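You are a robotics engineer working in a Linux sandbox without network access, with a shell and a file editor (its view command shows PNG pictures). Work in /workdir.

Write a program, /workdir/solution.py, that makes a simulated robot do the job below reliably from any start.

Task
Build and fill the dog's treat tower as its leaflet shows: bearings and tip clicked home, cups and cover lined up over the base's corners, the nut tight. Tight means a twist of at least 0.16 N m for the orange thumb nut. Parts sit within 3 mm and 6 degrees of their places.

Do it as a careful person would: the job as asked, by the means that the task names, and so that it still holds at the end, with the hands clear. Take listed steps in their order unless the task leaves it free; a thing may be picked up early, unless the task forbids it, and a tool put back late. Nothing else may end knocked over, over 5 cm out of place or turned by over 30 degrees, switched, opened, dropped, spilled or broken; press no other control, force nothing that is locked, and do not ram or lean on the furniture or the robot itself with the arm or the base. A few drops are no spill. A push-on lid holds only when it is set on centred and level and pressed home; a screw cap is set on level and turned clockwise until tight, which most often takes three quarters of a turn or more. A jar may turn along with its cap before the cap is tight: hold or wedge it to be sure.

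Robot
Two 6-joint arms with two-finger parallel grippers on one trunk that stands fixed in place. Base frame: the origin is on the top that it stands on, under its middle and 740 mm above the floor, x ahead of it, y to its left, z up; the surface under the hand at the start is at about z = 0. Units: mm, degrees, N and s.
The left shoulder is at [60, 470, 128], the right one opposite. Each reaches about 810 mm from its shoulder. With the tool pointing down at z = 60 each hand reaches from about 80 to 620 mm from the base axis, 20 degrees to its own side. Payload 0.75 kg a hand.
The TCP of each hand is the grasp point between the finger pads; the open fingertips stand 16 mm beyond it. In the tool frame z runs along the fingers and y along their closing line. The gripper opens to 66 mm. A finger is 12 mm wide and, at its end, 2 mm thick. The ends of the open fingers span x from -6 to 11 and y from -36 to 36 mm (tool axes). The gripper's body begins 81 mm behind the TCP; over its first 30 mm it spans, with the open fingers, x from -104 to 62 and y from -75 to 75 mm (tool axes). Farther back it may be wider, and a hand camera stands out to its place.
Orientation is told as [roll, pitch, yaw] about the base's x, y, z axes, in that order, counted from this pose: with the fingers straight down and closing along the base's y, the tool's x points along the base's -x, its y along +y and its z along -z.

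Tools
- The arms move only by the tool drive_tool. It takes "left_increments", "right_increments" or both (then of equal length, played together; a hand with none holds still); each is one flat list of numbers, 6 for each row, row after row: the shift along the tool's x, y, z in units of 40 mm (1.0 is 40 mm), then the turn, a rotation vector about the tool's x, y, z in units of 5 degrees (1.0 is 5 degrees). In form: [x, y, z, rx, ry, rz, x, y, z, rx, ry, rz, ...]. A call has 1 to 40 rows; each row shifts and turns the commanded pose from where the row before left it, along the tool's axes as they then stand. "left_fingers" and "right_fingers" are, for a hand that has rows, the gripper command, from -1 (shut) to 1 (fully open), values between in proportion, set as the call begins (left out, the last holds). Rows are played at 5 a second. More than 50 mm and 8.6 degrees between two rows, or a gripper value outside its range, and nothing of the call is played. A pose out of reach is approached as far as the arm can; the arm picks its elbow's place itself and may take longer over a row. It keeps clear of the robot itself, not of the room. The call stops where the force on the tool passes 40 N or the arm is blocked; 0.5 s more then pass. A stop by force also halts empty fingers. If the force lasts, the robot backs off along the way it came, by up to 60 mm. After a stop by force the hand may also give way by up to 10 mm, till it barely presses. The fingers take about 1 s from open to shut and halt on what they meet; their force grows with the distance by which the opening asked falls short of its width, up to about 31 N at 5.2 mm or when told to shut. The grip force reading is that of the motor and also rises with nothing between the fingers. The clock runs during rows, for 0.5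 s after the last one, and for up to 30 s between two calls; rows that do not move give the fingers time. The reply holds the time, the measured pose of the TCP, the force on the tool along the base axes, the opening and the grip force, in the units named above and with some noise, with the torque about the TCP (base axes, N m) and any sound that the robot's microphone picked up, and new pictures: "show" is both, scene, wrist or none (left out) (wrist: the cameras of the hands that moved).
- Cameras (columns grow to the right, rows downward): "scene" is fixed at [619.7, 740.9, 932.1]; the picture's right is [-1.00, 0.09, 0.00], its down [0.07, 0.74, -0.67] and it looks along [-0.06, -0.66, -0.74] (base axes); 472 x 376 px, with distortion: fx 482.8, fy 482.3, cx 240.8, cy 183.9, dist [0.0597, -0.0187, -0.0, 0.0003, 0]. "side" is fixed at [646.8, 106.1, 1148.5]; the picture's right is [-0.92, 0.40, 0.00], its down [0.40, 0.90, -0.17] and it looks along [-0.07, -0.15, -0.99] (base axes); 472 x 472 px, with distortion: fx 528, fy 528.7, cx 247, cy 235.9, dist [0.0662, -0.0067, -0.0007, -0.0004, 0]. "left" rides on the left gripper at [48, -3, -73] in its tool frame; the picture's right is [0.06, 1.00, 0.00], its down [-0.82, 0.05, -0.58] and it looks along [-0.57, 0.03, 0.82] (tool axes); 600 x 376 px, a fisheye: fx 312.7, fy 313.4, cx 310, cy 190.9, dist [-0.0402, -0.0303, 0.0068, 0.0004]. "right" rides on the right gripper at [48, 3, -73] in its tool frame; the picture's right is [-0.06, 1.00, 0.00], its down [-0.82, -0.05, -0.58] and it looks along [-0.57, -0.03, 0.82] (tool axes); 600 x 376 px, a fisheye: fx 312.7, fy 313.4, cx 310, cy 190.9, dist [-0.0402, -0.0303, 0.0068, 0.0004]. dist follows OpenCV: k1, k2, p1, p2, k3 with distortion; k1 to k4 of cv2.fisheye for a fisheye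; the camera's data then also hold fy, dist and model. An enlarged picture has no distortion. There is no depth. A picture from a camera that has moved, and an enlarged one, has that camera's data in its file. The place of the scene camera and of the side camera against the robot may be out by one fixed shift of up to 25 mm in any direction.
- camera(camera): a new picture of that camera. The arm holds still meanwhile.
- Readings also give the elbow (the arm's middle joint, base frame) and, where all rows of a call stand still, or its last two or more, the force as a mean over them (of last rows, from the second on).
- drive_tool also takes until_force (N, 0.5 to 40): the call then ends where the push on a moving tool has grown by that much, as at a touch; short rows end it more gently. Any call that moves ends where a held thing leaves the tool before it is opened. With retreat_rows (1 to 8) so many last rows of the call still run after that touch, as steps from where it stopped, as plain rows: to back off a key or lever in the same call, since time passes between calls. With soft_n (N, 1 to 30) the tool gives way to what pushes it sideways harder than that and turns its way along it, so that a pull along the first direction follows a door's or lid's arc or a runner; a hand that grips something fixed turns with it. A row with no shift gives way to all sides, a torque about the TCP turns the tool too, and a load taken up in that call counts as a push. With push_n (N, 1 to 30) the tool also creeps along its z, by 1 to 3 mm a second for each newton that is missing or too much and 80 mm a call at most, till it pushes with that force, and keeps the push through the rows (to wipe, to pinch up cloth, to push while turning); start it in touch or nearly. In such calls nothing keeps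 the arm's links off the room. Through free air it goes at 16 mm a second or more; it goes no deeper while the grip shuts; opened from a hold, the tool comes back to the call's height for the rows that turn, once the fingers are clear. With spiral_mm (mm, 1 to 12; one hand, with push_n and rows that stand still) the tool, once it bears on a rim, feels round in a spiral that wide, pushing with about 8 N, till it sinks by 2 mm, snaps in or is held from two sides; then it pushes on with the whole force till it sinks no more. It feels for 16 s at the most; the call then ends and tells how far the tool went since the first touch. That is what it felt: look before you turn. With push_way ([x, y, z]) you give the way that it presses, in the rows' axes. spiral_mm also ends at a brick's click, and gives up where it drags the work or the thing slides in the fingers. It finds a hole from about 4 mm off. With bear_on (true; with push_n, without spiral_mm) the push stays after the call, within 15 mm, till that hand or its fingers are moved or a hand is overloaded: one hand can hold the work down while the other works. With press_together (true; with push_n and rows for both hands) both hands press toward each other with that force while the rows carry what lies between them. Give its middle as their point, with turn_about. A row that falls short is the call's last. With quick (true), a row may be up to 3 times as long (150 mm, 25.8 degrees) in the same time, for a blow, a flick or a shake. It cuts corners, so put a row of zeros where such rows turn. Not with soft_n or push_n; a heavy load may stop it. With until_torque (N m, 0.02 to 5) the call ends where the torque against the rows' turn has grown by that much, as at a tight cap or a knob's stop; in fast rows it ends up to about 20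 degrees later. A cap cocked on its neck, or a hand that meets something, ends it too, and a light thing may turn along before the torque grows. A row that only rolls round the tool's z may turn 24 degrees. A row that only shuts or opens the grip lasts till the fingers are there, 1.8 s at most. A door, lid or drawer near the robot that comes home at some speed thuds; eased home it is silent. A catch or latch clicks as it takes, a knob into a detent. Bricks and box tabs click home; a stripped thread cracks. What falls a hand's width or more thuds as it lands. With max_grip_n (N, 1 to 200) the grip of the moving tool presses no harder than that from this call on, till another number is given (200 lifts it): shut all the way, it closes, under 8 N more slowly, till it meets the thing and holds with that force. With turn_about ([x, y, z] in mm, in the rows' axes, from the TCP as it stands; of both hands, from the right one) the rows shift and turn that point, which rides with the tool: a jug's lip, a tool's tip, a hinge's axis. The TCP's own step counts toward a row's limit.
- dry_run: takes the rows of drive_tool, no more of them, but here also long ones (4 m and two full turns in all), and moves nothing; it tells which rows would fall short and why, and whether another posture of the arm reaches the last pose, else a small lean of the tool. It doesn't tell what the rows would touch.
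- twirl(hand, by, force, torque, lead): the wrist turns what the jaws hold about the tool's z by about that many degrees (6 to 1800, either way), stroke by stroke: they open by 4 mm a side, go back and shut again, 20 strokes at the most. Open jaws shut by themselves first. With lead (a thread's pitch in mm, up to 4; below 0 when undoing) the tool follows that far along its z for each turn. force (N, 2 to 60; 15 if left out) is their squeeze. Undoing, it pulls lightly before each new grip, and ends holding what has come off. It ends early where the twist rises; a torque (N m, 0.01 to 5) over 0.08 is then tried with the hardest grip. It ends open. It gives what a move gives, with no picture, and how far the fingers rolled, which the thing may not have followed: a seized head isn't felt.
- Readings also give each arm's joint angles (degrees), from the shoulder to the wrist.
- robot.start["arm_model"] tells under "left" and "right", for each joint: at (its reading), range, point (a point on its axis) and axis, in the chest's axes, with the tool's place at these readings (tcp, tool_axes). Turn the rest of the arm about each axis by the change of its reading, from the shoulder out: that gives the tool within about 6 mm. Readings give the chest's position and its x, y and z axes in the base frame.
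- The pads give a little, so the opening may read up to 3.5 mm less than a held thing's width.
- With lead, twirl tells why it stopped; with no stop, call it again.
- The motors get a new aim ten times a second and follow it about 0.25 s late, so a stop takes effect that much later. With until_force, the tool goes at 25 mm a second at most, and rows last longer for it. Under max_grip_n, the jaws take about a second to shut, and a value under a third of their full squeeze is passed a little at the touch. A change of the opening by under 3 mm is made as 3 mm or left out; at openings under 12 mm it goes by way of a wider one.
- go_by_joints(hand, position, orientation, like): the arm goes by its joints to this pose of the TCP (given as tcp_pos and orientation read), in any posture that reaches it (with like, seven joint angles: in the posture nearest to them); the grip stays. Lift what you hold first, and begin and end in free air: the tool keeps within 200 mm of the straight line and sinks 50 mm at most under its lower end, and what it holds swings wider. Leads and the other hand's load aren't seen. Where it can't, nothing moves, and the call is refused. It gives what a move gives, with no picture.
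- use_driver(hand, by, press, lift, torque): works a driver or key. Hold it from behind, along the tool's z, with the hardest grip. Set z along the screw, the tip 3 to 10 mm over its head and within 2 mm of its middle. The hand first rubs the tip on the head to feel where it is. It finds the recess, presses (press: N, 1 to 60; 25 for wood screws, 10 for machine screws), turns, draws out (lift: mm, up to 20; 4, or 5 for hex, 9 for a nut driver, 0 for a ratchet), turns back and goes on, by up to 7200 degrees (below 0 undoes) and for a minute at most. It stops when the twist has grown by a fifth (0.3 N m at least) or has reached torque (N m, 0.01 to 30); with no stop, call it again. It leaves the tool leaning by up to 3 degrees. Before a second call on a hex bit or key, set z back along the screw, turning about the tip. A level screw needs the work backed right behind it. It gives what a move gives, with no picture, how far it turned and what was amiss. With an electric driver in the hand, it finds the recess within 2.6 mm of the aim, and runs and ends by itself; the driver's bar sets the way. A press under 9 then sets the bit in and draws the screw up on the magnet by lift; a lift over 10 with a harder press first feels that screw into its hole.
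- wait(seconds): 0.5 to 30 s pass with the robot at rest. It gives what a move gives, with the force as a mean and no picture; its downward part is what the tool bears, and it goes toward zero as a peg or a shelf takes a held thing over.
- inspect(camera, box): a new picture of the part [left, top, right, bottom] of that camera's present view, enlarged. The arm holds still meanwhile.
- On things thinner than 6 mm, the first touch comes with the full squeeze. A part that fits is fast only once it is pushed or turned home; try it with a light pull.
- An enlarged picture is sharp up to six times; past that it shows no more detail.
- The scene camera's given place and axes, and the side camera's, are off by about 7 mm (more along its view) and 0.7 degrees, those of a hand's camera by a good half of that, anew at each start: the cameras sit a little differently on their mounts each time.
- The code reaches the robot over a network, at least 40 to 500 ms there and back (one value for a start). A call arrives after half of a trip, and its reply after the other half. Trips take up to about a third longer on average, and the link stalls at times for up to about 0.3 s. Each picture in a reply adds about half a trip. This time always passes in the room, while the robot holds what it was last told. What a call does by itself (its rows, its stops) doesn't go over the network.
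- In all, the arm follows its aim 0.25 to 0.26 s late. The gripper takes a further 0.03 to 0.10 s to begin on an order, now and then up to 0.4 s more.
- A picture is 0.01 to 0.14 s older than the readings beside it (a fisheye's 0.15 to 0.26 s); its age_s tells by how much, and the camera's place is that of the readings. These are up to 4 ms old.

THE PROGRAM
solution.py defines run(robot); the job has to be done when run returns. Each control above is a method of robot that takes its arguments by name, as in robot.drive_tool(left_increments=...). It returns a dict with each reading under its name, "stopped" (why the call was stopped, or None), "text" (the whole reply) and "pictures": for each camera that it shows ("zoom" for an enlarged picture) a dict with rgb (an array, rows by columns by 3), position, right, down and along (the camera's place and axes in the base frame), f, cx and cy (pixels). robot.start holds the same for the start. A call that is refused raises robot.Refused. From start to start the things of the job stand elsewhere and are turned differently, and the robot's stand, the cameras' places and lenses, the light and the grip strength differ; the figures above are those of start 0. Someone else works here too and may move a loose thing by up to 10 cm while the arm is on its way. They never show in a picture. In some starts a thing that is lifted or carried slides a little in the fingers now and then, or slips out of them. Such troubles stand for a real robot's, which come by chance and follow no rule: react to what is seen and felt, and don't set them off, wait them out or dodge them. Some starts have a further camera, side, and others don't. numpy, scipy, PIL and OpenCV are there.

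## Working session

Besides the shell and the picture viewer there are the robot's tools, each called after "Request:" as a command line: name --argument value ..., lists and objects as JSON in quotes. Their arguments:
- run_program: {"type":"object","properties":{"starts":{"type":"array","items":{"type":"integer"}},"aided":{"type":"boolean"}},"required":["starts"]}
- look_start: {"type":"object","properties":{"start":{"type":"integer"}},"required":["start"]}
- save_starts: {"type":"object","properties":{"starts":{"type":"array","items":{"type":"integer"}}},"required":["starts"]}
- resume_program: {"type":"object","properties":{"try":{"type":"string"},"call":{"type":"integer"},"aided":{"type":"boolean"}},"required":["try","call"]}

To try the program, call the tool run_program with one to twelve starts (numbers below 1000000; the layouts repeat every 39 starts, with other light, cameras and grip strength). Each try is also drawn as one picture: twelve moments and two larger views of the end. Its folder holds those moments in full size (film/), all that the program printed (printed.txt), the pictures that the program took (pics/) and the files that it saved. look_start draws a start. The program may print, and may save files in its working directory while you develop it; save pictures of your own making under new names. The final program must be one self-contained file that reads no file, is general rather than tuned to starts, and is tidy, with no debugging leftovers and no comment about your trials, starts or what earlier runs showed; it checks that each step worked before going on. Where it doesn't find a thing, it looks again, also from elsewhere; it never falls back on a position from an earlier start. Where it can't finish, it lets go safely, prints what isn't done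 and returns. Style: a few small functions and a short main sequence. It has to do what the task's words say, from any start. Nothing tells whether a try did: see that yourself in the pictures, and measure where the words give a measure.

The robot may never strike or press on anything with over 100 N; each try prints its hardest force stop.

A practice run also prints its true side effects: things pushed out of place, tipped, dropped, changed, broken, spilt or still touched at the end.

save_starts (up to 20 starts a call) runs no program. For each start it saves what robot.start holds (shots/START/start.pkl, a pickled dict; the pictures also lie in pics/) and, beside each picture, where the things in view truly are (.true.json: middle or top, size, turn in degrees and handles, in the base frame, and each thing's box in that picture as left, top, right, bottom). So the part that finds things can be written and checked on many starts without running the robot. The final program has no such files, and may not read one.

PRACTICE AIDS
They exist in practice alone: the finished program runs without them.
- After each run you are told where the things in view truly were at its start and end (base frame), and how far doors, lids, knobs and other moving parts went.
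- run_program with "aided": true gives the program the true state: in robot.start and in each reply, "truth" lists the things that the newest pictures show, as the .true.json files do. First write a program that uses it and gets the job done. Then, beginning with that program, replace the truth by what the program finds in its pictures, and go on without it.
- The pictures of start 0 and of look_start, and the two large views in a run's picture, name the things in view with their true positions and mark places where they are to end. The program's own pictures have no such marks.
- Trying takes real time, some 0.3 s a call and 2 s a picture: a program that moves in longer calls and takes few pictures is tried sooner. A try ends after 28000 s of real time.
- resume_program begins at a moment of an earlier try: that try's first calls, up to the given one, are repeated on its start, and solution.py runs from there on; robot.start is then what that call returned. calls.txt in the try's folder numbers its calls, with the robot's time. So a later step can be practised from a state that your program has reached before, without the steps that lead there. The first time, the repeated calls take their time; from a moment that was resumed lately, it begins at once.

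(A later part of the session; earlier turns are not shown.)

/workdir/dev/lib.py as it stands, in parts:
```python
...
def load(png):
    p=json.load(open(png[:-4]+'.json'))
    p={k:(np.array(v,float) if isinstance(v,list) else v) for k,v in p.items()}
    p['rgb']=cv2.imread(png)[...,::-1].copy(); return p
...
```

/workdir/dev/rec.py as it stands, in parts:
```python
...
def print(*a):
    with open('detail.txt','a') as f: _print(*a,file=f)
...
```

```bash
cd /workdir; cat src/b_see.py; cat dev/rec.py dev/main.py dev/calls.py dev/s.py dev/build.py dev/final.py
```

```text
# ---------------------------------------------------------------- pictures

FIXED = (0, 0, 0, 0, 0, 0)


class Pose:
    """An estimated frame with the doubt (mm and degrees, about the base's axes) that a fit may spend on it.

    sway tells how it moves with the 30 errors of the two arms, for a pose that rides on one."""

    def __init__(self, T, doubt=FIXED, sway=np.zeros((6, 30))):
        self.T, self.doubt, self.sway = T, doubt, sway


def camera_frame(picture):
    return frame(picture["position"], squared([picture["right"], picture["down"], picture["along"]]))


class View:
    """A picture with the pose of its camera."""

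    def __init__(self, picture, pose):
        self.picture, self.pose = picture, pose
        self.focal = np.array([picture["f"], picture.get("fy", picture["f"])])
        self.centre = np.array([picture["cx"], picture["cy"]])
        self.model, self.dist = picture.get("model"), picture.get("dist")
        self.rgb = cv2.GaussianBlur(picture["rgb"].astype(np.float32), (0, 0), 0.8)
        self.size = np.array(self.rgb.shape[1::-1])
        self.maps = {}

    @property
    def T(self):
        return self.pose.T

    def project(self, points):
        d = apply(inv(self.T), points)
        if self.model == "fisheye":
            r = np.maximum(norm(d[..., :2], axis=-1, keepdims=True), 1e-9)
            angle = np.minimum(np.arctan2(r, d[..., 2:]), 1.35)
            flat = d[..., :2] / r * angle * np.polyval([*self.dist[::-1], 1], angle ** 2)
        else:
            flat = d[..., :2] / np.maximum(d[..., 2:], 1.0)
            if self.model:
                flat = flat * np.polyval([self.dist[1], self.dist[0], 1], np.minimum((flat ** 2).sum(-1), 1))[..., None]
        return flat * self.focal + self.centre

    def scale(self, point):
        """Pixels to the millimetre at a point."""
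        return self.focal[0] / norm(point - self.T[:3, 3])

    def holds(self, pixels, margin=2):
        return ((pixels >= margin) & (pixels < self.size - 1 - margin)).all(-1)

    def likeness(self, colour):
        """How much each pixel looks like a colour, 0 to 1."""
        if colour not in self.maps:
            self.maps[colour] = likeness(self.rgb, colour)
        return self.maps[colour]


# hue and its leeway (degrees), then the saturation and the brightness as (none, full, full, none)
COLOURS = {
    "teal": (168, 28, (0.10, 0.22, 1, 2), (0, 0.05, 1, 2)),
    "yellow": (46, 12, (0.50, 0.66, 1, 2), (0.05, 0.15, 1, 2)),
    "pink": (344, 16, (0.12, 0.28, 0.8, 0.95), (0.05, 0.15, 1, 2)),
    "blue": (220, 22, (0.20, 0.36, 1, 2), (0.03, 0.1, 1, 2)),
    "red": (1, 11, (0.30, 0.48, 1, 2), (0.05, 0.15, 1, 2)),
    "orange": (22, 10, (0.25, 0.45, 1, 2), (0.15, 0.3, 1, 2)),
    "liver": (19, 11, (0.22, 0.36, 0.85, 1), (0, 0.04, 0.7, 0.9)),
    "spinach": (80, 22, (0.20, 0.36, 1, 2), (0, 0.05, 1, 2)),
    "oat": (44, 18, (0.08, 0.18, 0.5, 0.65), (0.1, 0.25, 1, 2)),
    "finger": (0, 400, (-1, 0, 0.45, 0.6), (-1, 0, 0.25, 0.4)),
}


def likeness(rgb, colour):
    hue, leeway, saturation, brightness = COLOURS[colour]
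    h, s, v = cv2.split(cv2.cvtColor(rgb / np.float32(255), cv2.COLOR_RGB2HSV))
    alike = np.clip(2.5 - 2 * np.abs(wrapped(h - hue)) / leeway, 0, 1)
    return (alike * np.interp(s, saturation, (0, 1, 1, 0)) * np.interp(v, brightness, (0, 1, 1, 0))).astype(np.float32)


def sample(image, pixels):
    pixels = pixels.astype(np.float32)
    return cv2.remap(image, pixels[..., 0], pixels[..., 1], cv2.INTER_LINEAR, borderMode=cv2.BORDER_REPLICATE)


# ---------------------------------------------------------------- shapes

def ring(radius, z, centre=(0, 0)):
    angles = np.linspace(0, 2 * np.pi, 48, endpoint=False)
    return np.c_[centre[0] + radius * np.cos(angles), centre[1] + radius * np.sin(angles), np.full(48, z)]


def drum(radius, low, high, bevel=0.0, centre=(0, 0)):
    levels = ((radius - bevel, low), (radius, low + bevel), (radius, high - bevel), (radius - bevel, high))
    return np.vstack([ring(r, z, centre) for r, z in levels])


def block(xs, ys, zs):
    return np.array([(x, y, z) for x in xs for y in ys for z in zs], float)


def thrice(*point_sets):
    return [points @ turn("z", angle).T for points in point_sets for angle in (0, 120, 240)]


class Shape:
    """Convex solids of one colour, and creases: rings with +1 where it is lighter inside, -1 where outside."""

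    def __init__(self, colour, solids, creases=(), hidden=None):
        self.colour, self.solids, self.creases, self.hidden = colour, solids, creases, hidden
        points = np.vstack(solids)
        self.middle = np.array([0, 0, (points[:, 2].min() + points[:, 2].max()) / 2])
        self.radius = norm(points - self.middle, axis=1).max()


def silhouette(view, shape, T, size=None, origin=0):
    mask = np.zeros((view.size if size is None else size)[::-1], np.uint8)
    for solid in shape.solids:
        pixels = np.clip(view.project(apply(T, solid)) - origin, -5000, 5000)
        cv2.fillConvexPoly(mask, cv2.convexHull(np.round(pixels * 16).astype(np.int32)), 1, shift=4)
    return mask


def edge_points(view, shape, T):
    """Points of the shape's edges as this view should show them: places, picture normals, kinds (0: outline)."""
    spacing = max(4.0, shape.radius * view.scale(apply(T, shape.middle)) / 25)
    mask = silhouette(view, shape, T)
    loops = [(solid, 0) for solid in shape.solids] + list(shape.creases)
    places, normals, kinds = [np.zeros((0, 3))], [np.zeros((0, 2))], [np.zeros(0)]
    for points, kind in loops:
        pixels = view.project(apply(T, points))
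        order = cv2.convexHull(pixels.astype(np.float32), returnPoints=False).ravel()
        order = np.r_[order, order[0]]
        sides = np.diff(pixels[order], axis=0)
        run = np.r_[0, np.cumsum(norm(sides, axis=1))]
        stations = np.arange(spacing / 2, min(run[-1], 4000), spacing)
        side = sides[np.searchsorted(run, stations) - 1]
        place = np.stack([np.interp(stations, run, points[order, axis]) for axis in range(3)], -1)
        normal = side[:, ::-1] * (1, -1) / norm(side, axis=1, keepdims=True)
        beyond = view.project(apply(T, place)) + 3 * normal
        keep = view.holds(beyond, 6)
        if shape.hidden:
            keep &= ~shape.hidden(place)
        if kind == 0:
            column, row = np.round(beyond[keep]).astype(int).T
            keep[keep] = mask[row, column] == 0
        places.append(place[keep])
        normals.append(normal[keep])
        kinds.append(np.full(keep.sum(), kind))
    return np.vstack(places), np.vstack(normals), np.concatenate(kinds)


def seek_edges(view, colour, pixels, normals, kinds, reach):
    """For each edge point the offset (pixels) to the likeliest edge within reach, and its strength, 0 to 1."""
    stride = max(1.0, reach / 12)
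    offsets = np.arange(-np.ceil(reach / stride) - 3, np.ceil(reach / stride) + 4) * stride
    spots = pixels[:, None] + offsets[:, None] * normals[:, None]
    along = 1.5 * normals[:, None, ::-1] * (1, -1)
    rgb = sum(sample(view.rgb, spots + k * along) for k in (-1, 0, 1)) / 3
    own, finger = sample(view.likeness(colour), spots), sample(view.likeness("finger"), spots)
    change = (rgb[:, 4:-2] - rgb[:, 2:-4]) / (rgb[:, 3:-3].mean(-1, keepdims=True) + 60)
    inner, outer = own[:, :-6], own[:, 6:]
    contrast = np.clip(1.5 * (inner - outer) + 0.15 * inner, 0, 1)
    outline = norm(change, axis=-1) * contrast * (1 - 0.9 * finger[:, 6:])
    crease = np.maximum(-kinds[:, None] * change.mean(-1), 0) * np.minimum(inner, outer)
    score = np.where(kinds[:, None] == 0, outline, crease) * view.holds(spots[:, 3:-3])
    offsets, rows = offsets[3:-3], np.arange(len(pixels))
    best = np.argmax(score * np.exp(-(offsets / reach) ** 2), axis=1)
    inside = np.clip(best, 1, len(offsets) - 2)
    steep = np.where(kinds[:, None] == 0, norm(change, axis=-1), score)
    before, peak, after = (steep[rows, inside + k] for k in (-1, 0, 1))
    fraction = np.clip(0.5 * (after - before) / np.maximum(2 * peak - before - after, 1e-6), -1, 1)
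    return offsets[best] + fraction * stride, np.clip(score[rows, best] / 0.06, 0, 1) * (best == inside)


def fit(sights, reaches=(4, 2.5, 1.5, 1, 0.7, 0.7)):
    """Moves all doubtful poses until the shapes' edges lie on the pictures' edges, sought within each reach (mm).

    A sight is (view, shape, pose). Returns for each the share of its edge points that found an edge."""
    poses = list({id(p): p for view, _, pose in sights for p in (view.pose, pose)}.values())
    starts = [pose.T for pose in poses]
    doubts = np.concatenate([np.r_[pose.doubt[:3], np.radians(pose.doubt[3:])] for pose in poses])
    doubts = np.c_[np.diag(doubts), np.vstack([pose.sway for pose in poses])]
    x = np.zeros(doubts.shape[1])
    for reach in reaches:
        terms = [edge_terms(sight, poses, reach) for sight in sights]
        miss, slopes, leeway, strength, trust = (np.concatenate(column) for column in zip(*terms))
        slopes, step = slopes @ doubts, 0 * x
        for _ in range(8):
            weight = trust * strength / (1 + ((miss + slopes @ step) / leeway) ** 2) ** 2
            step = -np.linalg.solve(slopes.T * weight @ slopes + np.eye(len(x)), slopes.T * weight @ miss + x)
        x += step
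        for pose, start, change in zip(poses, starts, (doubts @ x).reshape(-1, 6)):
            pose.T = nudged(start, change)
    found = np.split(strength * (np.abs(miss + slopes @ step) < 1.5 * leeway), np.cumsum([len(t[0]) for t in terms])[:-1])
    return [float(share.sum() / max(len(share), 8)) for share in found]


def edge_terms(sight, poses, reach):
    """For each edge point of a sight: its miss in pixels, how the poses change that, and how far to believe it."""
    view, shape, pose = sight
    points, normals, kinds = edge_points(view, shape, pose.T)
    points, scale = apply(pose.T, points), view.scale(apply(pose.T, shape.middle))
    pixels, span = view.project(points), max(2.5, reach * scale)
    offsets, strength = seek_edges(view, shape.colour, pixels, normals, kinds, span) if len(points) else (kinds, kinds)
    gradient = ((view.project(points + 0.1 * np.eye(3)[:, None]) - pixels) * normals).sum(-1).T / 0.1
    slopes = np.zeros((len(points), len(poses), 6))
    for moved, sign in ((pose, 1), (view.pose, -1)):
        slopes[:, poses.index(moved)] += sign * np.c_[gradient, np.cross(points - moved.T[:3, 3], gradient)]
    trust = min(1, 40 / max(1, strength.sum())) / (0.5 + 0.15 * scale) ** 2
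    return -offsets, slopes.reshape(-1, 6 * len(poses)), np.full(len(points), span / 3), strength, np.full(len(points), trust)


def likeliest(views, shape, frames):
    """That one of the frames at which the shape takes in the most of its colour, and little else but fingers."""
    scores = np.zeros(len(frames))
    for view in views:
        own = view.likeness(shape.colour)
        worth = (own - 0.3 * (1 - own) * (1 - view.likeness("finger"))) / view.scale(frames[0][:3, 3]) ** 2
        scores += [worth[silhouette(view, shape, T) > 0].sum() for T in frames]
    return frames[np.argmax(scores)]


def match(view, shape, T, reach):
    """Slides the shape's silhouette over its colour by up to reach mm. Returns the score and the shifted frame."""
    middle = apply(T, shape.middle)
    scale = view.scale(middle)
    corners = view.project(apply(T, np.vstack(shape.solids)))
    rim, slide = int(min(4 * scale, 20)) + 2, int(reach * scale) + 1
    low, high = corners.min(0).astype(int) - rim, corners.max(0).astype(int) + rim
    if (high - low > 3 * view.size).any():
        return 0.0, T
    inside = silhouette(view, shape, T, high - low, low)
    around = cv2.dilate(inside, cv2.getStructuringElement(cv2.MORPH_ELLIPSE, (2 * rim - 1,) * 2)) - inside
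    pattern = (inside / max(1, inside.sum()) - around / max(1, around.sum())).astype(np.float32)
    window = cv2.warpAffine(view.likeness(shape.colour), np.c_[np.eye(2), slide - low], tuple(map(int, high - low + 2 * slide)))
    _, score, _, best = cv2.minMaxLoc(cv2.matchTemplate(window, pattern, cv2.TM_CCORR))
    sight = middle - view.T[:3, 3]
    across = np.linalg.svd(sight[None])[2][1:]
    slopes = view.project(middle + across) - view.project(middle)
    return score, frame(T[:3, 3] + np.linalg.solve(slopes.T, np.array(best) - slide) @ across, T[:3, :3])
import pickle,time,os
np.set_printoptions(precision=2,suppress=True,linewidth=170)
_print=print
def print(*a):
    with open('detail.txt','a') as f: _print(*a,file=f)
class Rec:
    """dev: records every call"""
    def __init__(s,robot): s.r=robot; s.start=robot.start; s.Refused=robot.Refused; s.log=[('start',{},robot.start)]; s.first=0; s.notes=[]
    def __getattr__(s,n):
        f=getattr(s.r,n)
        def g(**k):
            t=time.time(); r=f(**k); WALL[n]=WALL.get(n,0)+time.time()-t; s.log.append((n,k,{a:b for a,b in r.items() if a not in ('pictures','truth')}))
            if r.get('stopped'): print('STOP call',s.n,r['stopped'][:110]); SUMMARY.append('STOP %d %s'%(s.n,r['stopped'].split(':')[1][:30]))
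            for l in r['text'].splitlines():
                if l.startswith('heard') and 'snap' not in l: print('call',s.n,l); SUMMARY.append('%d %s'%(s.n,l))
            if r.get('truth'): s.truth(r['truth'])
            return r
        return g
    def truth(s,t):
        t=t['things'] if isinstance(t,dict) else t
        rows=sorted((x['centre'][2],x['centre'][0]//20,x['centre'][1]//20,x['name'][:3],x['centre'],x['yaw'],x['tilt']) for x in t if x['centre'][2]>26 and abs(x['centre'][1])<120 and x['centre'][0]>380 and ('treat' in x['name'] or 'tier' in x['name']))
        line=' '.join('%s(%d,%d,%d|%d%s)'%(r[3],*r[4],r[5],'/%d'%r[6] if r[6] else '') for r in rows)
        if line!=getattr(s,'__dict__').get('lastline'): s.lastline=line; print('TRUTH',s.n,line)
    def save(s): pickle.dump([(n,k,{a:b for a,b in r.items() if a!='pictures' or i==0}) for i,(n,k,r) in enumerate(s.log)],open('log.pkl','wb'))
    @property
    def n(s): return s.first+len(s.log)-1
def checkpoint(B,name):
    class P(pickle.Pickler):
        def persistent_id(s,o):
            if isinstance(o,Rec) or type(o).__name__=='Replay': return ('robot',0)
            if isinstance(o,type) and globals().get(o.__name__) is o and o.__module__==Rec.__module__: return ('cls',o.__name__)
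            if isinstance(o,Shape):
                k=[k for k,v in SHAPES.items() if v is o]; return ('shape',k[0])
    with open(f'{name}.pkl','wb') as f: P(f).dump(B)
def restore(path,robot=None):
    class U(pickle.Unpickler):
        def persistent_load(s,p): return robot if p[0]=='robot' else globals()[p[1]] if p[0]=='cls' else SHAPES[p[1]]
    return U(open(path,'rb')).load()
def mark(B,name):
    B.calls=B.robot.n; checkpoint(B,'state_'+name); print('#',name,'call',B.calls)
def SYNC(B,robot): pass
def begin(robot,state=None):
    robot=Rec(robot)
    if state:
        B=restore(f'/workdir/runs/{state}.pkl',robot); robot.first=B.calls; B.left.other,B.right.other=B.right,B.left; B.left.clicked=B.right.clicked=False; SYNC(B,robot)
    else: B=Bench(robot)
    BENCH[:]=[B]; return B
import copy
DEVLOG=[]; WAS=[]; BENCH=[]
SUMMARY=[]; WALL={}; STATE=None; UNTIL=None
def DEV(tag,**k):
    n='d%03d'%(len(DEVLOG)+1)
    if tag in ('SLIP','BIND','missed','found'): SUMMARY.append(tag+' '+' '.join(str(v) for kk,v in k.items() if kk in ('kind','at')))
    if tag=='was': WAS[:]=[k['T']]; return
    if tag=='align': k['was']=WAS[0]
    if tag=='sight':
        print(n,'sight',k['part'].kind,'%.2f'%k['score'],gap(k['was'],k['part'].T)*[1,1,1,57,57,57],np.array(k['all'])); shot(tag,[(k['view'],k['part'].shape,k['part'])])
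    elif tag=='align':
        B=k['bench']; print(n,'align',k['part'].kind,np.array(k['scores'][:2]),gap(k['was'],k['part'].T)*[1,1,1,57,57,57],'at',k['part'].T[:3,3]-B.base.T[:3,3],'cams',*[(apply(a.lens.T@inv(a.mount),PINCH)-apply(a.T,PINCH)).round(1) for a in B.arms]); shot(tag,k['sights'])
    elif tag=='guess':
        g=gap(k['part'].T,k['best'])*[1,1,1,57,57,57]
        if np.abs(g).max()>3: print('guess',k['part'].kind,g)
    elif tag=='cup':
        p=k['part']; B=BENCH[0]; tier=[t for t in B.tower if t.kind in TIERS][-1]; t=Part(tier.kind,tier.T); t.doubt=(0,0,0,0,0,3)
        q=Part(p.kind,p.T); q.doubt=(4,4,0.5,0,0,0); top=Shape(p.kind,[drum(11.1,10,13,0.8)],hidden=lambda p:p[:,2]<11.5)
        for v in k['views']: v.pose.doubt=(1,1,1,.1,.1,.1)
        fit([(v,top,q) for v in k['views']]+[(v,t.shape,t) for v in k['views']],(6,5,4,3,2,1.5,1,0.7))
        print(n,'cup',p.kind,k['scores'],'lies',(q.T-t.T@inv(tier.T)@p.T)[:2,3].round(1),'tier turned %.1f'%(yaw_of(t.T)-yaw_of(tier.T))); shot(tag,[(v,top,q) for v in k['views']])
    elif tag=='release':
        a=k['arm']; T=a.T@a.hold; tier=[t for t in BENCH[0].tower if t.kind in TIERS][-1]; print('release drop %.1f'%(T[2,3]-tier.T[2,3]-FLOOR),'tilt',(T[:2,2]*57).round(0))
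    elif tag=='twist': print('twist h %.1f %d %.2f w %.1f'%(k['h'],k['swing'],k['twist'],k['arm'].width),*said(k['arm']))
    elif tag=='pic': DEVLOG.append(tag); cv2.imwrite('d%03d_pic.jpg'%len(DEVLOG),k['view'].picture['rgb'][...,::-1])
    elif tag in ('down','shut') and norm(apply(k['arm'].T,PINCH)-apply(k['goal'],PINCH))<2.5: pass
    elif 'goal' in k:
        a=k['arm']; print(tag,'off',apply(a.T,PINCH)-apply(k['goal'],PINCH),'w',a.width,'F',a.force,' '.join(said(a)))
    else: print(tag,k)
def shot(tag,sights):
    ims=[]
    for view in {id(s[0]):s[0] for s in sights}.values():
        im=np.ascontiguousarray(view.picture['rgb'][...,::-1])
        for v,shape,pose in sights:
            if v is view:
                P,n,k=edge_points(view,shape,pose.T)
                for u,kk in zip(view.project(apply(pose.T,P)),k): cv2.circle(im,tuple(np.round(u*16).astype(int)),16,(255,0,255) if kk else (0,255,0),-1,cv2.LINE_AA,4)
        ims.append(im)
    H=max(i.shape[0] for i in ims);W=max(i.shape[1] for i in ims)
    ims=[cv2.copyMakeBorder(i,0,H-i.shape[0],0,W-i.shape[1],0) for i in ims]
    if len(ims)>1 and len(ims)%2: ims.append(ims[0]*0)
    DEVLOG.append(tag); cv2.imwrite('d%03d_%s.jpg'%(len(DEVLOG),tag),np.vstack([np.hstack(ims[k:k+2]) for k in range(0,len(ims),2)]))
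_move=Arm.move
def _logged(self,*goals,**k):
    q0=self.q.copy(); r=_move(self,*goals,**k)
    if hasattr(self.robot,'notes'): self.robot.notes.append((self.name,q0,self.aim.copy(),self.q.copy(),self.way.copy(),self.force,self.solve(goals[-1],self.q),k))
    return r
Arm.move=_logged
def said(arm):
    t=arm.reply['text']; return [l for l in t.split('\n') if not l.startswith(('left','right','time_s','chest'))]
def run(robot):
    import traceback
    B=begin(robot,STATE); steps=leaflet()[getattr(B,'stage',0):]; t0=time.time()
    try:
        while steps:
            name,step,*details=steps[0]
            step(B,*details); steps.pop(0)
            B.stage=len(leaflet())-len(steps); mark(B,name.replace(' ','_').replace("tier's_",''))
            if name.startswith('finding'): SUMMARY.append('%d parts, worst %.2f'%(len(B.loose),min(p.score for p in B.loose)))
            if name==UNTIL: break
    except Trouble as trouble:
        print('TROUBLE',trouble); SUMMARY.append('TROUBLE %s in %s'%(trouble,steps[0][0]))
    except Exception:
        SUMMARY.append(traceback.format_exc()[-900:])
    finally:
        try: stand_clear(B)
        finally: B.robot.save(); _print('SUMMARY from %s, %.0f s'%(time.strftime('%H:%M:%S',time.gmtime(t0)),time.time()-t0),{k:round(v) for k,v in WALL.items()},'cpu %.0f:'%time.process_time(),' | '.join(SUMMARY))
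import sys,pickle,numpy as np
np.set_printoptions(precision=1,suppress=True,linewidth=200)
L=pickle.load(open(f'/workdir/runs/{sys.argv[1]}/log.pkl','rb'))
a,b=(int(x) for x in sys.argv[2:4]) if len(sys.argv)>3 else (1,len(L))
for i,(n,k,r) in list(enumerate(L))[a:b]:
    if 'left_width' not in r: print(i,n,k.get('camera')); continue
    s='left' if ('left_increments' in k or k.get('hand')=='left') else 'right'
    t=[l for l in r['text'].split('\n') if not l.startswith(('left','right','time_s','chest','stops so far'))]
    print(i,n[:5],s[0],len(k.get(s+'_increments',[]))//6,r['time_s'],np.array(r[s+'_tcp_pos']),'w',r[s+'_width'],r[s+'_grip_force'],'F',np.array(r[s+'_force']),' | '.join(t)[:260])
import sys,cv2,numpy as np
run=sys.argv[1]; cols=int(sys.argv[2]); H=int(sys.argv[3]); ims=[]
import glob
for n in sys.argv[4:]:
    f=glob.glob(f'/workdir/runs/{run}/pics/{int(n):03d}_*.png')[0]
    im=cv2.imread(f); s=H/im.shape[0]; s=min(s,1.6*H/im.shape[1]); im=cv2.resize(im,None,fx=s,fy=s,interpolation=cv2.INTER_AREA); cv2.putText(im,n,(4,16),0,0.6,(0,0,255),2); ims.append(im)
W=max(i.shape[1] for i in ims); ims=[cv2.copyMakeBorder(i,0,H-i.shape[0],0,W-i.shape[1],0) for i in ims]
while len(ims)%cols: ims.append(ims[0]*0)
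cv2.imwrite('/tmp/a.png',np.vstack([np.hstack(ims[k:k+cols]) for k in range(0,len(ims),cols)]))
import sys,glob
# build.py main.py  -> solution.py = src/[a-y]_*.py + main
s=''.join(open(f).read() for f in sorted(glob.glob('/workdir/src/[a-y]_*.py')))+''.join(open(f).read() for f in sys.argv[1:])
open('/workdir/solution.py','w').write(s); compile(s,'s','exec')
import glob,re
s=''.join(open(f).read() for f in sorted(glob.glob('/workdir/src/[a-z]_*.py')))
s=re.sub(r'(?m)^ *DEV\(.*\n','',s); assert 'DEV' not in s
compile(s,'s','exec'); open('/workdir/solution.py','w').write(s); print(len(s.splitlines()),'lines, longest',max(map(len,s.splitlines())))
```

```bash
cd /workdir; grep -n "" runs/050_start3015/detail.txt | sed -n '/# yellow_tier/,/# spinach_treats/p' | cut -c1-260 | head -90
```

```text
131:# yellow_tier call 274
132:d026 sight bearing 1.00 [-0.06  1.05  2.91  0.    0.    0.  ] [1.  0.8]
133:way {'room': np.float64(31.7)}
134:d027 align bearing [1.   0.42] [ 0.99  0.58  0.05  0.45  0.61 -0.  ] at [ -2.27   0.54 118.59] cams [ 0.8  0.2 -0.9] [ 0.8  0.3 -0.4]
135:peck off [ 0.5   0.21 -0.87] w 20.9 F [ 0.7 -1.6  2.4] 
136:d028 align bearing [1.   0.38] [-0.51 -0.76 -0.45  0.16  0.02 -0.  ] at [ -0.43  -0.07 103.38] cams [-0.5 -0.7 -1.3] [0.7 0.3 0.1]
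137:TRUTH 299 cup(492,-10,31|90) liv(456,-10,32|-166) liv(529,-51,32|60) liv(528,31,32|135) cup(492,-11,52|90)
138:TRUTH 300 cup(492,-10,31|90) liv(456,-9,32|-166) liv(529,-51,32|60) liv(528,31,32|135) cup(492,-11,52|90)
139:TRUTH 302 cup(493,-12,31|96) liv(463,-16,32|-137) liv(535,-49,32|62) liv(528,34,32|137) cup(501,-22,52|158/1)
140:TRUTH 303 cup(493,-12,31|96) liv(463,-16,32|-137) liv(535,-49,32|62) liv(528,34,32|137) cup(510,-21,52|-154)
141:TRUTH 306 cup(493,-12,31|96) liv(463,-16,32|-137) liv(535,-49,32|62) liv(528,34,32|137) cup(510,-22,52|-154)
142:TRUTH 307 liv(463,-16,31|-137) cup(493,-12,31|96) liv(528,34,31|137) liv(535,-49,32|62) cup(510,-22,52|-154)
143:push10 off [ 2.09 -0.13  2.08] w 13.8 F [ 5.2 -5.1  9.8] 
144:TRUTH 308 liv(463,-16,31|-137) cup(493,-12,31|96) liv(528,34,31|137) liv(535,-49,32|62) cup(510,-21,52|-154)
145:push15 off [1.37 0.6  1.7 ] w 13.9 F [ 7.4 -7.4 13.3] 
146:push20 off [0.63 1.7  1.31] w 13.8 F [ 2.1 -2.9 18. ] 
147:TRUTH 310 liv(463,-16,31|-137) cup(493,-12,31|96) liv(528,34,31|137) liv(534,-49,32|62) cup(510,-21,52|-154/1)
148:push25 off [0.39 1.67 0.41] w 13.8 F [ 2.9 -3.6 22.2] heard: snap
149:TRUTH 311 cup(493,-12,31|96) liv(463,-16,32|-137) liv(534,-49,32|62) liv(528,34,32|137) cup(510,-21,52|-154)
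150:d029 align bearing [0.83 0.82] [-0.18  0.17  0.22  0.08  0.23 -0.  ] at [-0.18  0.17 47.22] cams [0.9 0.9 0. ] [ 0.5  0.1 -0.7]
151:the bearing has clicked home at 47.2 mm
152:# yellow_bearing call 320
153:d030 sight spinach 0.53 [0.41 1.93 3.16 0.   0.   0.  ] [0.53]
154:way {'room': np.float64(17.4)}
155:TRUTH 328 cup(493,-12,31|96) liv(463,-16,32|-137) liv(534,-49,32|62) liv(528,34,32|137) cup(510,-21,52|-154) spi(524,-52,133|89)
156:TRUTH 329 cup(493,-12,31|96) liv(463,-16,32|-137) liv(534,-49,32|62) liv(528,34,32|137) cup(510,-21,52|-154) spi(524,-52,136|88/1)
157:TRUTH 330 cup(493,-12,31|96) liv(463,-16,32|-137) liv(534,-49,32|62) liv(528,34,32|137) cup(510,-21,52|-154) spi(524,-52,137|88/1)
158:d031 align spinach [0.73 0.58] [-0.85  1.21 -0.11 -0.29  4.25  0.  ] at [ 18.3  -41.62 122.01] cams [-1.   1.  -0.2] [0.  0.2 0. ]
159:TRUTH 336 cup(493,-12,31|96) liv(463,-16,32|-137) liv(534,-49,32|62) liv(528,34,32|137) cup(510,-21,52|-154) spi(526,-54,53|89)
160:settle off [ 0.34 -0.31 -2.23] w 21.3 F [ 0.4 -0.2  2.1] 
161:TRUTH 337 cup(493,-12,31|96) liv(463,-16,32|-137) liv(534,-49,32|62) liv(528,34,32|137) cup(510,-21,52|-154) spi(524,-54,53|88)
162:settle off [-0.9   0.09 -2.83] w 21.3 F [ 0.9 -0.4  1. ] 
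163:TRUTH 338 cup(493,-12,31|96) liv(463,-16,32|-137) liv(534,-49,32|62) liv(528,34,32|137) cup(510,-21,52|-154/1) spi(525,-53,52|88/1)
164:settle off [-0.74  0.26 -3.6 ] w 21.3 F [ 3.2 -2.1  2.4] 
165:TRUTH 339 cup(493,-12,31|96) liv(463,-16,32|-137) liv(534,-49,32|62) liv(528,34,32|137) cup(510,-21,52|-154) spi(524,-53,53|88/1)
166:settle off [-1.2   0.99 -2.61] w 21.3 F [-1.9  1.9  1.8] 
167:TRUTH 340 cup(493,-12,31|96) liv(463,-16,32|-137) liv(534,-49,32|62) liv(528,34,32|137) cup(510,-21,52|-154) spi(525,-54,55|88/1)
168:settle off [ 0.09 -0.69  0.  ] w 21.3 F [ 1.7 -0.5  1.9] 
169:release drop 3.3 tilt [4. 0.]
170:TRUTH 341 cup(493,-12,31|96) liv(463,-16,32|-137) liv(534,-49,32|62) liv(528,34,32|137) cup(510,-21,52|-155) spi(525,-54,53|87)
171:d032 cup spinach [0.12 1.  ] lies [ 0.  -0.4] tier turned -0.8
172:d033 sight spinach 0.54 [-2.72 -0.01  3.15  0.    0.    0.  ] [0.54]
173:way {'room': np.float64(16.5)}
174:TRUTH 352 cup(493,-12,31|96) liv(463,-16,32|-137) liv(534,-49,32|62) liv(528,34,32|137) cup(510,-21,52|-155) spi(525,-54,53|87) spi(532,30,72|176)
175:d034 align spinach [0.84 0.35] [ 1.73 -0.11  0.94  1.11  1.67  0.  ] at [27.89 40.77 57.42] cams [ 1.  -0.5  0.1] [ 0.5  0.9 -0.5]
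176:TRUTH 360 cup(493,-12,31|96) liv(463,-16,32|-137) liv(534,-49,32|62) liv(528,34,32|137) cup(510,-21,52|-155) spi(525,-54,53|87) spi(532,30,57|176/1)
177:settle off [0.82 0.76 0.17] w 21.4 F [ 0.4 -0.8  1.6] 
178:TRUTH 361 cup(493,-12,31|96) liv(463,-16,32|-137) liv(534,-49,32|62) liv(528,34,32|137) cup(510,-21,52|-155) spi(525,-54,53|87) spi(532,30,55|176)
179:settle off [ 0.32  1.   -1.93] w 21.4 F [-0.8  0.4  1.1] 
180:TRUTH 362 cup(493,-12,31|96) liv(463,-16,32|-137) liv(534,-49,32|62) liv(528,34,32|137) cup(510,-21,52|-155) spi(525,-54,53|87) spi(531,29,56|176)
181:settle off [-0.09 -0.15 -1.75] w 21.4 F [ 0.5 -0.5  1.7] 
182:release drop 3.8 tilt [ 1. -1.]
183:TRUTH 363 cup(493,-12,31|96) liv(463,-16,32|-137) liv(534,-49,32|62) liv(528,34,32|137) cup(510,-21,52|-154) spi(530,29,52|179) spi(526,-54,53|89)
184:TRUTH 364 cup(493,-12,31|96) liv(463,-16,32|-137) liv(534,-49,32|62) liv(528,34,32|137) cup(510,-21,52|-153) spi(530,29,52|180) spi(527,-54,53|89)
185:d035 cup spinach [0. 1.] lies [-1.2 -1.6] tier turned 1.8
186:d036 sight spinach 0.53 [-1.37  0.52  3.55  0.    0.    0.  ] [0.53]
187:way {'room': np.float64(17.0)}
188:TRUTH 374 cup(493,-12,31|96) liv(463,-16,32|-137) liv(534,-49,32|62) liv(528,34,32|137) cup(510,-21,52|-153) spi(530,29,52|180) spi(527,-54,53|89) spi(455,-6,75|-173)
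189:TRUTH 376 cup(493,-12,31|96) liv(463,-16,32|-137) liv(534,-49,32|62) liv(528,34,32|137) cup(510,-21,52|-153) spi(530,29,52|180) spi(527,-54,53|89) spi(455,-6,75|-173/1)
190:TRUTH 380 cup(493,-12,31|96) liv(463,-16,32|-137) liv(534,-49,32|62) liv(528,34,32|137) cup(510,-21,52|-153) spi(530,29,52|180) spi(527,-54,53|89) spi(455,-6,76|-173/1)
191:d037 align spinach [0.84 0.41] [ 0.78 -0.52  1.33  0.52  2.14 -0.  ] at [-49.47   5.06  60.31] cams [-0.5  0.4 -0.5] [-0.   1.  -0.1]
192:TRUTH 382 cup(493,-12,31|96) liv(463,-16,32|-137) liv(534,-49,32|62) liv(528,34,32|137) cup(510,-21,52|-153) spi(530,29,52|180) spi(527,-54,53|89) spi(458,-6,56|-172)
193:settle off [ 0.98  0.04 -1.67] w 21.7 F [ 1.  -1.   1.9] 
194:TRUTH 383 cup(493,-12,31|96) liv(463,-16,32|-137) liv(534,-49,32|62) liv(528,34,32|137) cup(510,-21,52|-153) spi(530,29,52|180) spi(527,-54,53|89) spi(456,-6,57|-172)
195:settle off [-0.12  0.16  0.02] w 21.7 F [-0.8  0.6  0.3] 
196:release drop 5.3 tilt [ 3. -1.]
197:TRUTH 384 cup(493,-12,31|96) liv(463,-16,32|-137) liv(534,-49,32|62) liv(528,34,32|137) cup(510,-21,52|-153) spi(456,-6,53|-173) spi(527,-54,53|89) spi(530,29,53|180)
198:d038 cup spinach [0. 1.] lies [-0.5 -0. ] tier turned 0.7
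199:d039 align yellow [0.7 0.7] [-0.06  0.06 -0.29 -0.01  0.    0.93] at [-0.06  0.06 32.71] cams [ 0.8  0.1 -0.4] [ 0.4  0.7 -0.4]
200:yaws {'yaws': array([ 6.1 , -3.06]), 'h': np.float64(32.7)}
201:TRUTH 400 cup(493,-12,31|96) liv(463,-16,32|-137) liv(534,-49,32|62) liv(528,34,32|137) cup(510,-21,52|-153) spi(457,-6,53|-173) spi(527,-54,53|89) spi(530,29,53|180)
202:TRUTH 401 cup(493,-12,31|96) liv(463,-16,32|-137) liv(534,-49,32|62) liv(527,34,32|137) cup(511,-21,52|-149) spi(456,-10,53|-168) spi(530,-52,53|94) spi(526,31,53|-176)
203:TRUTH 402 cup(493,-12,31|96) liv(463,-16,32|-137) liv(534,-49,32|62) liv(527,34,32|137) cup(511,-20,52|-144) spi(456,-13,53|-164) spi(533,-50,53|98) spi(523,33,53|-171)
204:d040 align yellow [0.71 0.72] [-0.36  0.21 -0.24  0.09 -0.05  1.62] at [-0.36  0.21 32.76] cams [ 0.8  0.2 -0.4] [ 0.3  0.6 -0.7]
205:yaws {'yaws': array([5.96, 5.63]), 'h': np.float64(32.8)}
206:TRUTH 417 liv(463,-15,32|-138) cup(493,-12,32|95) liv(534,-49,32|62) liv(528,34,32|137) spi(456,-13,53|-164) cup(511,-20,53|-145) spi(533,-50,53|98) spi(523,33,53|-172)
207:TRUTH 418 cup(492,-10,31|90) liv(462,-11,32|-144) liv(530,-51,32|56) liv(532,32,32|131) cup(510,-21,52|-150) spi(456,-8,53|-170) spi(528,-53,53|92) spi(528,30,53|-177)
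208:TRUTH 419 cup(492,-10,31|90) liv(462,-11,32|-144) liv(530,-51,32|56) liv(532,32,32|131) cup(510,-21,52|-150) spi(456,-8,53|-170) spi(528,-53,53|92) spi(528,30,53|-178)
209:d041 align yellow [0.72 0.68] [-0.09 -0.08 -0.18  0.19  0.02 -0.55] at [-0.09 -0.08 32.82] cams [ 1.6 -1.  -0.4] [0.3 0.2 0.7]
210:yaws {'yaws': array([-0.45, -0.55]), 'h': np.float64(32.8)}
211:# spinach_treats call 428
```

```bash
cd /workdir; python3 dev/calls.py 050_start3015 292 312; python3 - <<'E'
import pickle,numpy as np
L=pickle.load(open('/workdir/runs/050_start3015/log.pkl','rb'))
for i in range(296,308):
    n,k,r=L[i]
    if 'left_width' in r: print(i,n,np.round(r['left_joint angles'],0),r['left_orientation'],r['left_elbow'])
E
```

```text
292 drive l 1 488.6 [500.5 -11.4 130.9] w 20.9 27.5 F [ 0.5 -1.7  1.9] 
293 drive r 1 489.5 [ 444.8 -174.4  203.1] w 65.9 0.0 F [ 1.3  1.1 -0.2] 
294 inspect left
295 inspect right
296 inspect left
297 inspect right
298 drive l 5 493.4 [500.4 -11.1 119.9] w 20.9 28.1 F [ 1.6 -1.4  2. ] 
299 drive l 5 495.1 [500.6 -11.3 108.1] w 20.9 28.2 F [ 1.5 -0.9  2.3] 
300 drive l 4 496.7 [500.2 -11.4  96.6] w 20.9 28.0 F [ 1.2 -2.1  1.5] 
301 drive l 5 498.5 [500.2 -11.6  87.2] w 20.9 28.6 F [ 0.1 -1.5  2.7] 
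302 drive l 4 500.1 [501.  -12.5  82. ] w 20.9 28.4 F [ 4.  -4.8  1.5] 
303 drive l 6 502.0 [500.7 -12.7  81.1] w 28.9 0.0 F [-2.   2.1 -0.2] 
304 drive l 3 503.4 [501.7 -11.6  95. ] w 28.9 0.0 F [ 1.6 -0.5 -2.2] 
305 drive l 5 505.2 [502.6 -11.6  96.2] w 13.8 0.1 F [ 2.9 -3.3  0.5] 
306 drive l 8 507.6 [503.3 -11.8  83.4] w 13.8 0.2 F [0.1 0.3 5.4] 
307 drive l 5 509.4 [502.8 -11.3  83.3] w 13.8 0.0 F [ 5.2 -5.1  9.8] 
308 drive l 5 511.2 [502.  -10.5  82.9] w 13.9 0.2 F [ 7.4 -7.4 13.3] 
309 drive l 5 513.0 [501.4  -9.4  82.5] w 13.8 0.0 F [ 2.1 -2.9 18. ] 
310 drive l 5 514.8 [501.2  -9.5  81.6] w 13.8 0.1 F [ 2.9 -3.6 22.2] heard: snap
311 drive l 8 517.1 [501.6  -9.4  82.7] w 13.8 0.0 F [-2.1  3.4 -1. ] 
298 drive_tool [48. 37.  0. 65. -1. 37. -2.] [2.1, -41.3, -50.3] [212.8, 302.1, 333.1]
299 drive_tool [48. 37.  0. 67. -1. 35. -2.] [2.5, -41.4, -50.8] [214.1, 299.8, 330.1]
300 drive_tool [48. 38.  0. 68. -0. 33. -2.] [2.2, -41.6, -50.6] [215.9, 299.0, 328.1]
301 drive_tool [48. 38.  0. 69. -0. 31. -2.] [2.2, -41.5, -50.6] [216.8, 297.0, 325.8]
302 drive_tool [48. 39.  0. 69. -0. 31. -2.] [2.2, -41.5, -50.5] [219.1, 295.9, 322.8]
303 drive_tool [48. 39.  0. 68. -0. 31. -2.] [2.1, -41.3, -50.6] [218.8, 296.0, 322.3]
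304 drive_tool [48. 39.  0. 66.  0. 35. -2.] [1.8, -40.4, -50.2] [218.1, 297.1, 324.9]
305 drive_tool [47. 39.  0. 66.  0. 34. -3.] [1.6, -40.7, -50.3] [218.9, 298.1, 324.8]
306 drive_tool [47. 40.  0. 68.  0. 32. -3.] [1.9, -40.9, -50.5] [220.0, 296.0, 321.7]
307 drive_tool [47. 39.  0. 68.  0. 32. -2.] [1.9, -40.8, -50.2] [220.0, 296.0, 321.7]
```

```bash
cd /workdir; grep -n "" runs/050_start3009/detail.txt | sed -n '/# cover/,$p' | sed -E 's/liv\([^)]*\) ?//g; s/spi\([^)]*\) ?//g; s/oat\([^)]*\) ?//g' | cut -c1-200 | head -70; python3 dev/calls.py 050_start3009 612 634
```

```text
278:# cover call 580
279:d063 sight nut 0.73 [-0.6   0.16  1.93  0.    0.    0.  ] [0.73]
280:way {'room': np.float64(14.5)}
281:d064 align nut [0.75 0.52] [ 0.03  1.33  0.61  0.06  0.22 -0.  ] at [  0.15   3.14 120.46] cams [ 0.1  0.6 -0. ] [ 0.4  0.2 -0.2]
282:TRUTH 597 cup(492,-9,31|90) cup(492,-9,52|89) cup(492,-10,73|90) tre(493,-9,92|90)
283:peck off [ 0.06 -0.29  0.3 ] w 28.0 F [ 2.2 -1.2  1.4] 
284:TRUTH 598 cup(492,-9,31|90) cup(492,-9,52|89) cup(492,-10,73|90) tre(493,-9,92|90)
285:TRUTH 599 cup(492,-9,31|90) cup(492,-9,52|89) cup(492,-10,73|90) tre(493,-9,92|90)
286:TRUTH 603 cup(492,-9,31|90) cup(492,-9,52|89) cup(492,-9,73|90) tre(493,-9,92|90)
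287:d065 align nut [0.78 0.48] [-0.2  -0.59 -0.8  -0.19 -0.22 -0.  ] at [ -0.57  -0.38 104.08] cams [-0.4 -0.2 -0.6] [ 0.5 -0.  -0.2]
288:TRUTH 605 cup(492,-9,31|90) cup(492,-9,52|89) cup(492,-9,73|90) tre(492,-9,92|90)
289:TRUTH 606 cup(492,-9,31|90) cup(492,-9,52|89) cup(492,-9,73|90) tre(492,-9,92|90)
290:d066 align nut [0.6  0.54] [-0.03  0.21  1.29 -0.02  0.28 -0.  ] at [-0.03  0.21 93.29] cams [0.9 0.1 0.9] [ 0.4  0.6 -0.6]
291:TRUTH 618 cup(494,-10,31|90) cup(494,-10,52|89) cup(494,-10,73|90) tre(494,-10,92|90)
292:twist h 93.3 -48 -0.10 w 26.8
293:TRUTH 619 cup(494,-10,31|90) cup(494,-10,52|89) cup(494,-10,73|90) tre(494,-10,92|90)
294:TRUTH 620 cup(494,-10,31|90) cup(494,-10,52|89) cup(494,-10,73|91) tre(494,-14,92|106)
295:TRUTH 622 cup(494,-10,31|90) cup(494,-10,52|89) cup(494,-10,73|91) tre(494,-14,92|106)
296:TRUTH 623 cup(494,-10,31|90) cup(494,-10,52|89) cup(494,-11,73|91) tre(494,-14,92|106)
297:twist h 93.1 -48 -0.10 w 28.8
298:TRUTH 624 cup(494,-10,31|90) cup(494,-10,52|89) cup(494,-11,73|91) tre(494,-14,92|106)
299:TRUTH 625 cup(494,-10,31|90) cup(494,-10,52|90) cup(494,-11,73|93) tre(498,-19,92|137)
300:TRUTH 627 cup(494,-10,31|90) cup(494,-10,52|90) cup(494,-11,73|93) tre(498,-19,92|137)
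301:TRUTH 628 cup(494,-11,31|90) cup(494,-11,52|90) cup(494,-12,73|93) tre(498,-19,92|137)
302:twist h 92.8 -48 -0.10 w 27.2
303:TRUTH 630 cup(494,-11,31|90) cup(494,-11,52|90) cup(494,-12,73|97) tre(498,-20,92|140)
304:TRUTH 632 cup(494,-11,31|90) cup(494,-11,52|90) cup(494,-12,73|97) tre(498,-20,92|140)
305:TRUTH 633 cup(494,-11,31|90) cup(494,-11,52|90) cup(494,-12,73|97) tre(498,-20,92|140)
306:twist h 92.6 -48 -0.06 w 28.8
307:d067 align nut [0.65 0.61] [ 0.13  0.61 -2.69 -0.06  0.2  -0.  ] at [ 0.13  0.61 92.31] cams [-1.9  4.3 -1.4] [-1.4  2.  -0.4]
308:TRUTH 641 cup(494,-11,31|90) cup(494,-11,52|90) cup(494,-14,73|106) tre(500,-21,92|149)
309:TRUTH 643 cup(494,-11,31|90) cup(494,-11,52|90) cup(494,-14,73|106) tre(500,-21,92|149)
310:TRUTH 644 cup(494,-11,31|90) cup(494,-11,52|90) cup(494,-14,73|106) tre(500,-21,92|149)
311:twist h 92.3 -48 0.06 w 27.2
312:TRUTH 645 cup(494,-11,31|90) cup(494,-11,52|90) cup(494,-14,73|106) tre(500,-21,92|149)
313:TRUTH 646 cup(494,-11,31|90) cup(494,-11,52|90) cup(494,-15,73|109) tre(500,-21,92|151)
314:TRUTH 648 cup(494,-11,31|90) cup(494,-11,52|90) cup(494,-14,73|109) tre(500,-21,92|151)
315:TRUTH 649 cup(494,-11,31|90) cup(494,-11,52|90) cup(494,-15,73|109) tre(500,-22,92|151)
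316:twist h 92.1 -48 -0.05 w 28.8
317:TRUTH 650 cup(494,-11,31|90) cup(494,-11,52|90) cup(494,-15,73|109) tre(500,-22,92|151)
318:TRUTH 651 cup(494,-11,31|90) cup(494,-11,52|90) cup(495,-17,73|118) tre(502,-23,92|160)
319:TRUTH 654 cup(494,-12,31|90) cup(494,-12,52|90) cup(496,-17,73|118) tre(502,-23,92|160)
320:twist h 91.8 -48 -0.06 w 27.2
321:TRUTH 656 cup(494,-12,31|90) cup(494,-12,52|90) cup(496,-18,73|121) tre(507,-24,92|-177)
322:TRUTH 659 cup(494,-12,31|90) cup(494,-12,52|90) cup(496,-18,73|121) tre(507,-24,92|-177)
323:twist h 91.6 -48 -0.11 w 28.8
324:TRUTH 660 cup(494,-12,31|90) cup(494,-12,52|90) cup(496,-18,73|121) tre(507,-24,92|-177)
325:d068 align nut [0.63 0.63] [ 0.06  0.36 -0.4  -0.11  0.13  0.  ] at [ 0.06  0.36 91.6 ] cams [-2.2  4.7 -1.8] [-2.2  2.7 -0.1]
326:TRUTH 667 cup(494,-12,31|90) cup(494,-12,52|91) cup(497,-19,73|125) tre(509,-24,92|-166)
327:TRUTH 669 cup(494,-12,31|90) cup(494,-12,52|91) cup(497,-19,73|125) tre(509,-24,92|-166)
328:TRUTH 670 cup(494,-12,31|90) cup(494,-12,52|91) cup(497,-19,73|125) tre(509,-24,92|-166)
329:twist h 91.6 -48 -0.06 w 27.2
330:TRUTH 671 cup(494,-12,31|90) cup(494,-12,52|91) cup(497,-19,73|125) tre(509,-24,92|-166)
331:TRUTH 672 cup(494,-12,31|90) cup(494,-12,52|91) cup(497,-19,73|126) tre(513,-22,92|-148)
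332:TRUTH 675 cup(494,-12,31|90) cup(494,-12,52|91) cup(497,-19,73|126) tre(513,-22,92|-148)
333:twist h 91.4 -48 -0.10 w 28.8
334:TRUTH 676 cup(494,-12,31|90) cup(494,-12,52|91) cup(497,-19,73|126) tre(513,-22,92|-148)
335:TRUTH 677 cup(494,-12,31|90) cup(494,-12,52|91) cup(497,-19,73|126) tre(516,-20,92|-129)
336:TRUTH 680 cup(494,-12,31|90) cup(494,-12,52|91) cup(497,-19,73|126) tre(516,-20,92|-129)
337:twist h 91.1 -48 -0.10 w 27.2
338:TRUTH 682 cup(494,-12,31|90) cup(494,-12,52|91) cup(497,-19,73|126) tre(516,-19,92|-126)
339:TRUTH 684 cup(494,-12,31|90) cup(494,-12,52|91) cup(497,-19,73|126) tre(516,-19,92|-126)
340:TRUTH 685 cup(494,-12,31|90) cup(494,-12,52|91) cup(497,-19,73|126) tre(516,-19,92|-126)
341:twist h 90.9 -48 -0.07 w 28.8
342:TRUTH 686 cup(494,-12,31|90) cup(494,-12,52|91) cup(497,-19,73|126) tre(516,-19,92|-126)
343:d069 align nut [0.61 0.66] [-0.15 -0.5  -1.    0.23  0.16 -0.  ] at [-0.15 -0.5  91.  ] cams [-2.8  3.5 -1.6] [-0.6  2.2 -0.9]
344:TRUTH 693 cup(494,-12,31|90) cup(494,-12,52|91) cup(497,-19,73|126) tre(518,-16,92|-109)
345:TRUTH 696 cup(495,-12,31|90) cup(495,-12,52|91) cup(497,-19,73|126) tre(518,-16,92|-109)
346:twist h 91.0 -48 -0.07 w 27.2
347:TRUTH 697 cup(495,-12,31|90) cup(495,-12,52|91) cup(497,-19,73|126) tre(518,-16,92|-109)
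612 inspect right
613 inspect left
614 inspect right
615 drive l 8 1004.5 [506.   -8.6 118.9] w 44.0 0.0 F [-3.4  5.4 -0.8] 
616 go_by l 0 1005.5 [505.4  -8.7 119.1] w 44.0 0.0 F [0.8 1.  0.1] 
617 drive l 7 1007.7 [505.5  -9.1 119.6] w 28.4 23.4 F [0.5 0.5 0. ] 
618 drive l 14 1011.4 [504.4 -10.6 110.2] w 26.8 25.7 F [10.1 -8.8  6.4] 
619 drive l 5 1013.2 [504.8  -9.9 106.5] w 44.0 0.2 F [ 3.  -2.4  0.2] 
620 drive l 16 1017.3 [505.2  -9.8 118.5] w 44.0 0.1 F [-3.9  5.8 -0.8] 
621 go_by l 0 1018.4 [504.9 -10.  118.3] w 44.0 0.0 F [ 2.9 -3.9  0.6] 
622 drive l 7 1020.6 [506.1  -9.3 119.1] w 28.8 24.1 F [0.3 1.3 0.1] 
623 drive l 14 1024.2 [505.   -8.4 108.9] w 28.8 24.0 F [ 7.4 -4.5  6.5] 
624 drive l 5 1026.1 [504.8  -8.2 106.3] w 44.0 0.0 F [ 3.  -2.3  0.3] 
625 drive l 16 1030.2 [505.1 -10.  118.6] w 44.0 0.1 F [-4.1  5.9 -0.8] 
626 go_by l 0 1031.2 [504.4  -9.8 117.7] w 44.0 0.1 F [-2.2  2.4 -1.5] 
627 drive l 7 1033.4 [505.   -8.8 118.3] w 27.2 25.9 F [ 2.1 -2.7  0.2] 
628 drive l 14 1037.1 [505.3  -7.1 108.2] w 27.2 24.2 F [ 6.6 -4.9  6.7] 
629 drive l 5 1038.9 [505.3  -7.1 106.1] w 44.0 0.1 F [-0.5  0.2 -1.6] 
630 drive l 16 1043.0 [505.1  -9.4 118.9] w 44.0 0.1 F [-3.9  5.   0. ] 
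631 go_by l 0 1044.0 [504.6  -9.4 118.4] w 44.0 0.1 F [ 1.3 -2.9  0.1] 
632 drive l 7 1046.3 [504.9  -9.4 119. ] w 28.8 23.4 F [0.8 0.1 0. ] 
633 drive l 14 1049.9 [505.1  -7.7 108.8] w 28.8 23.3 F [ 6.  -4.1  7.1] 
```

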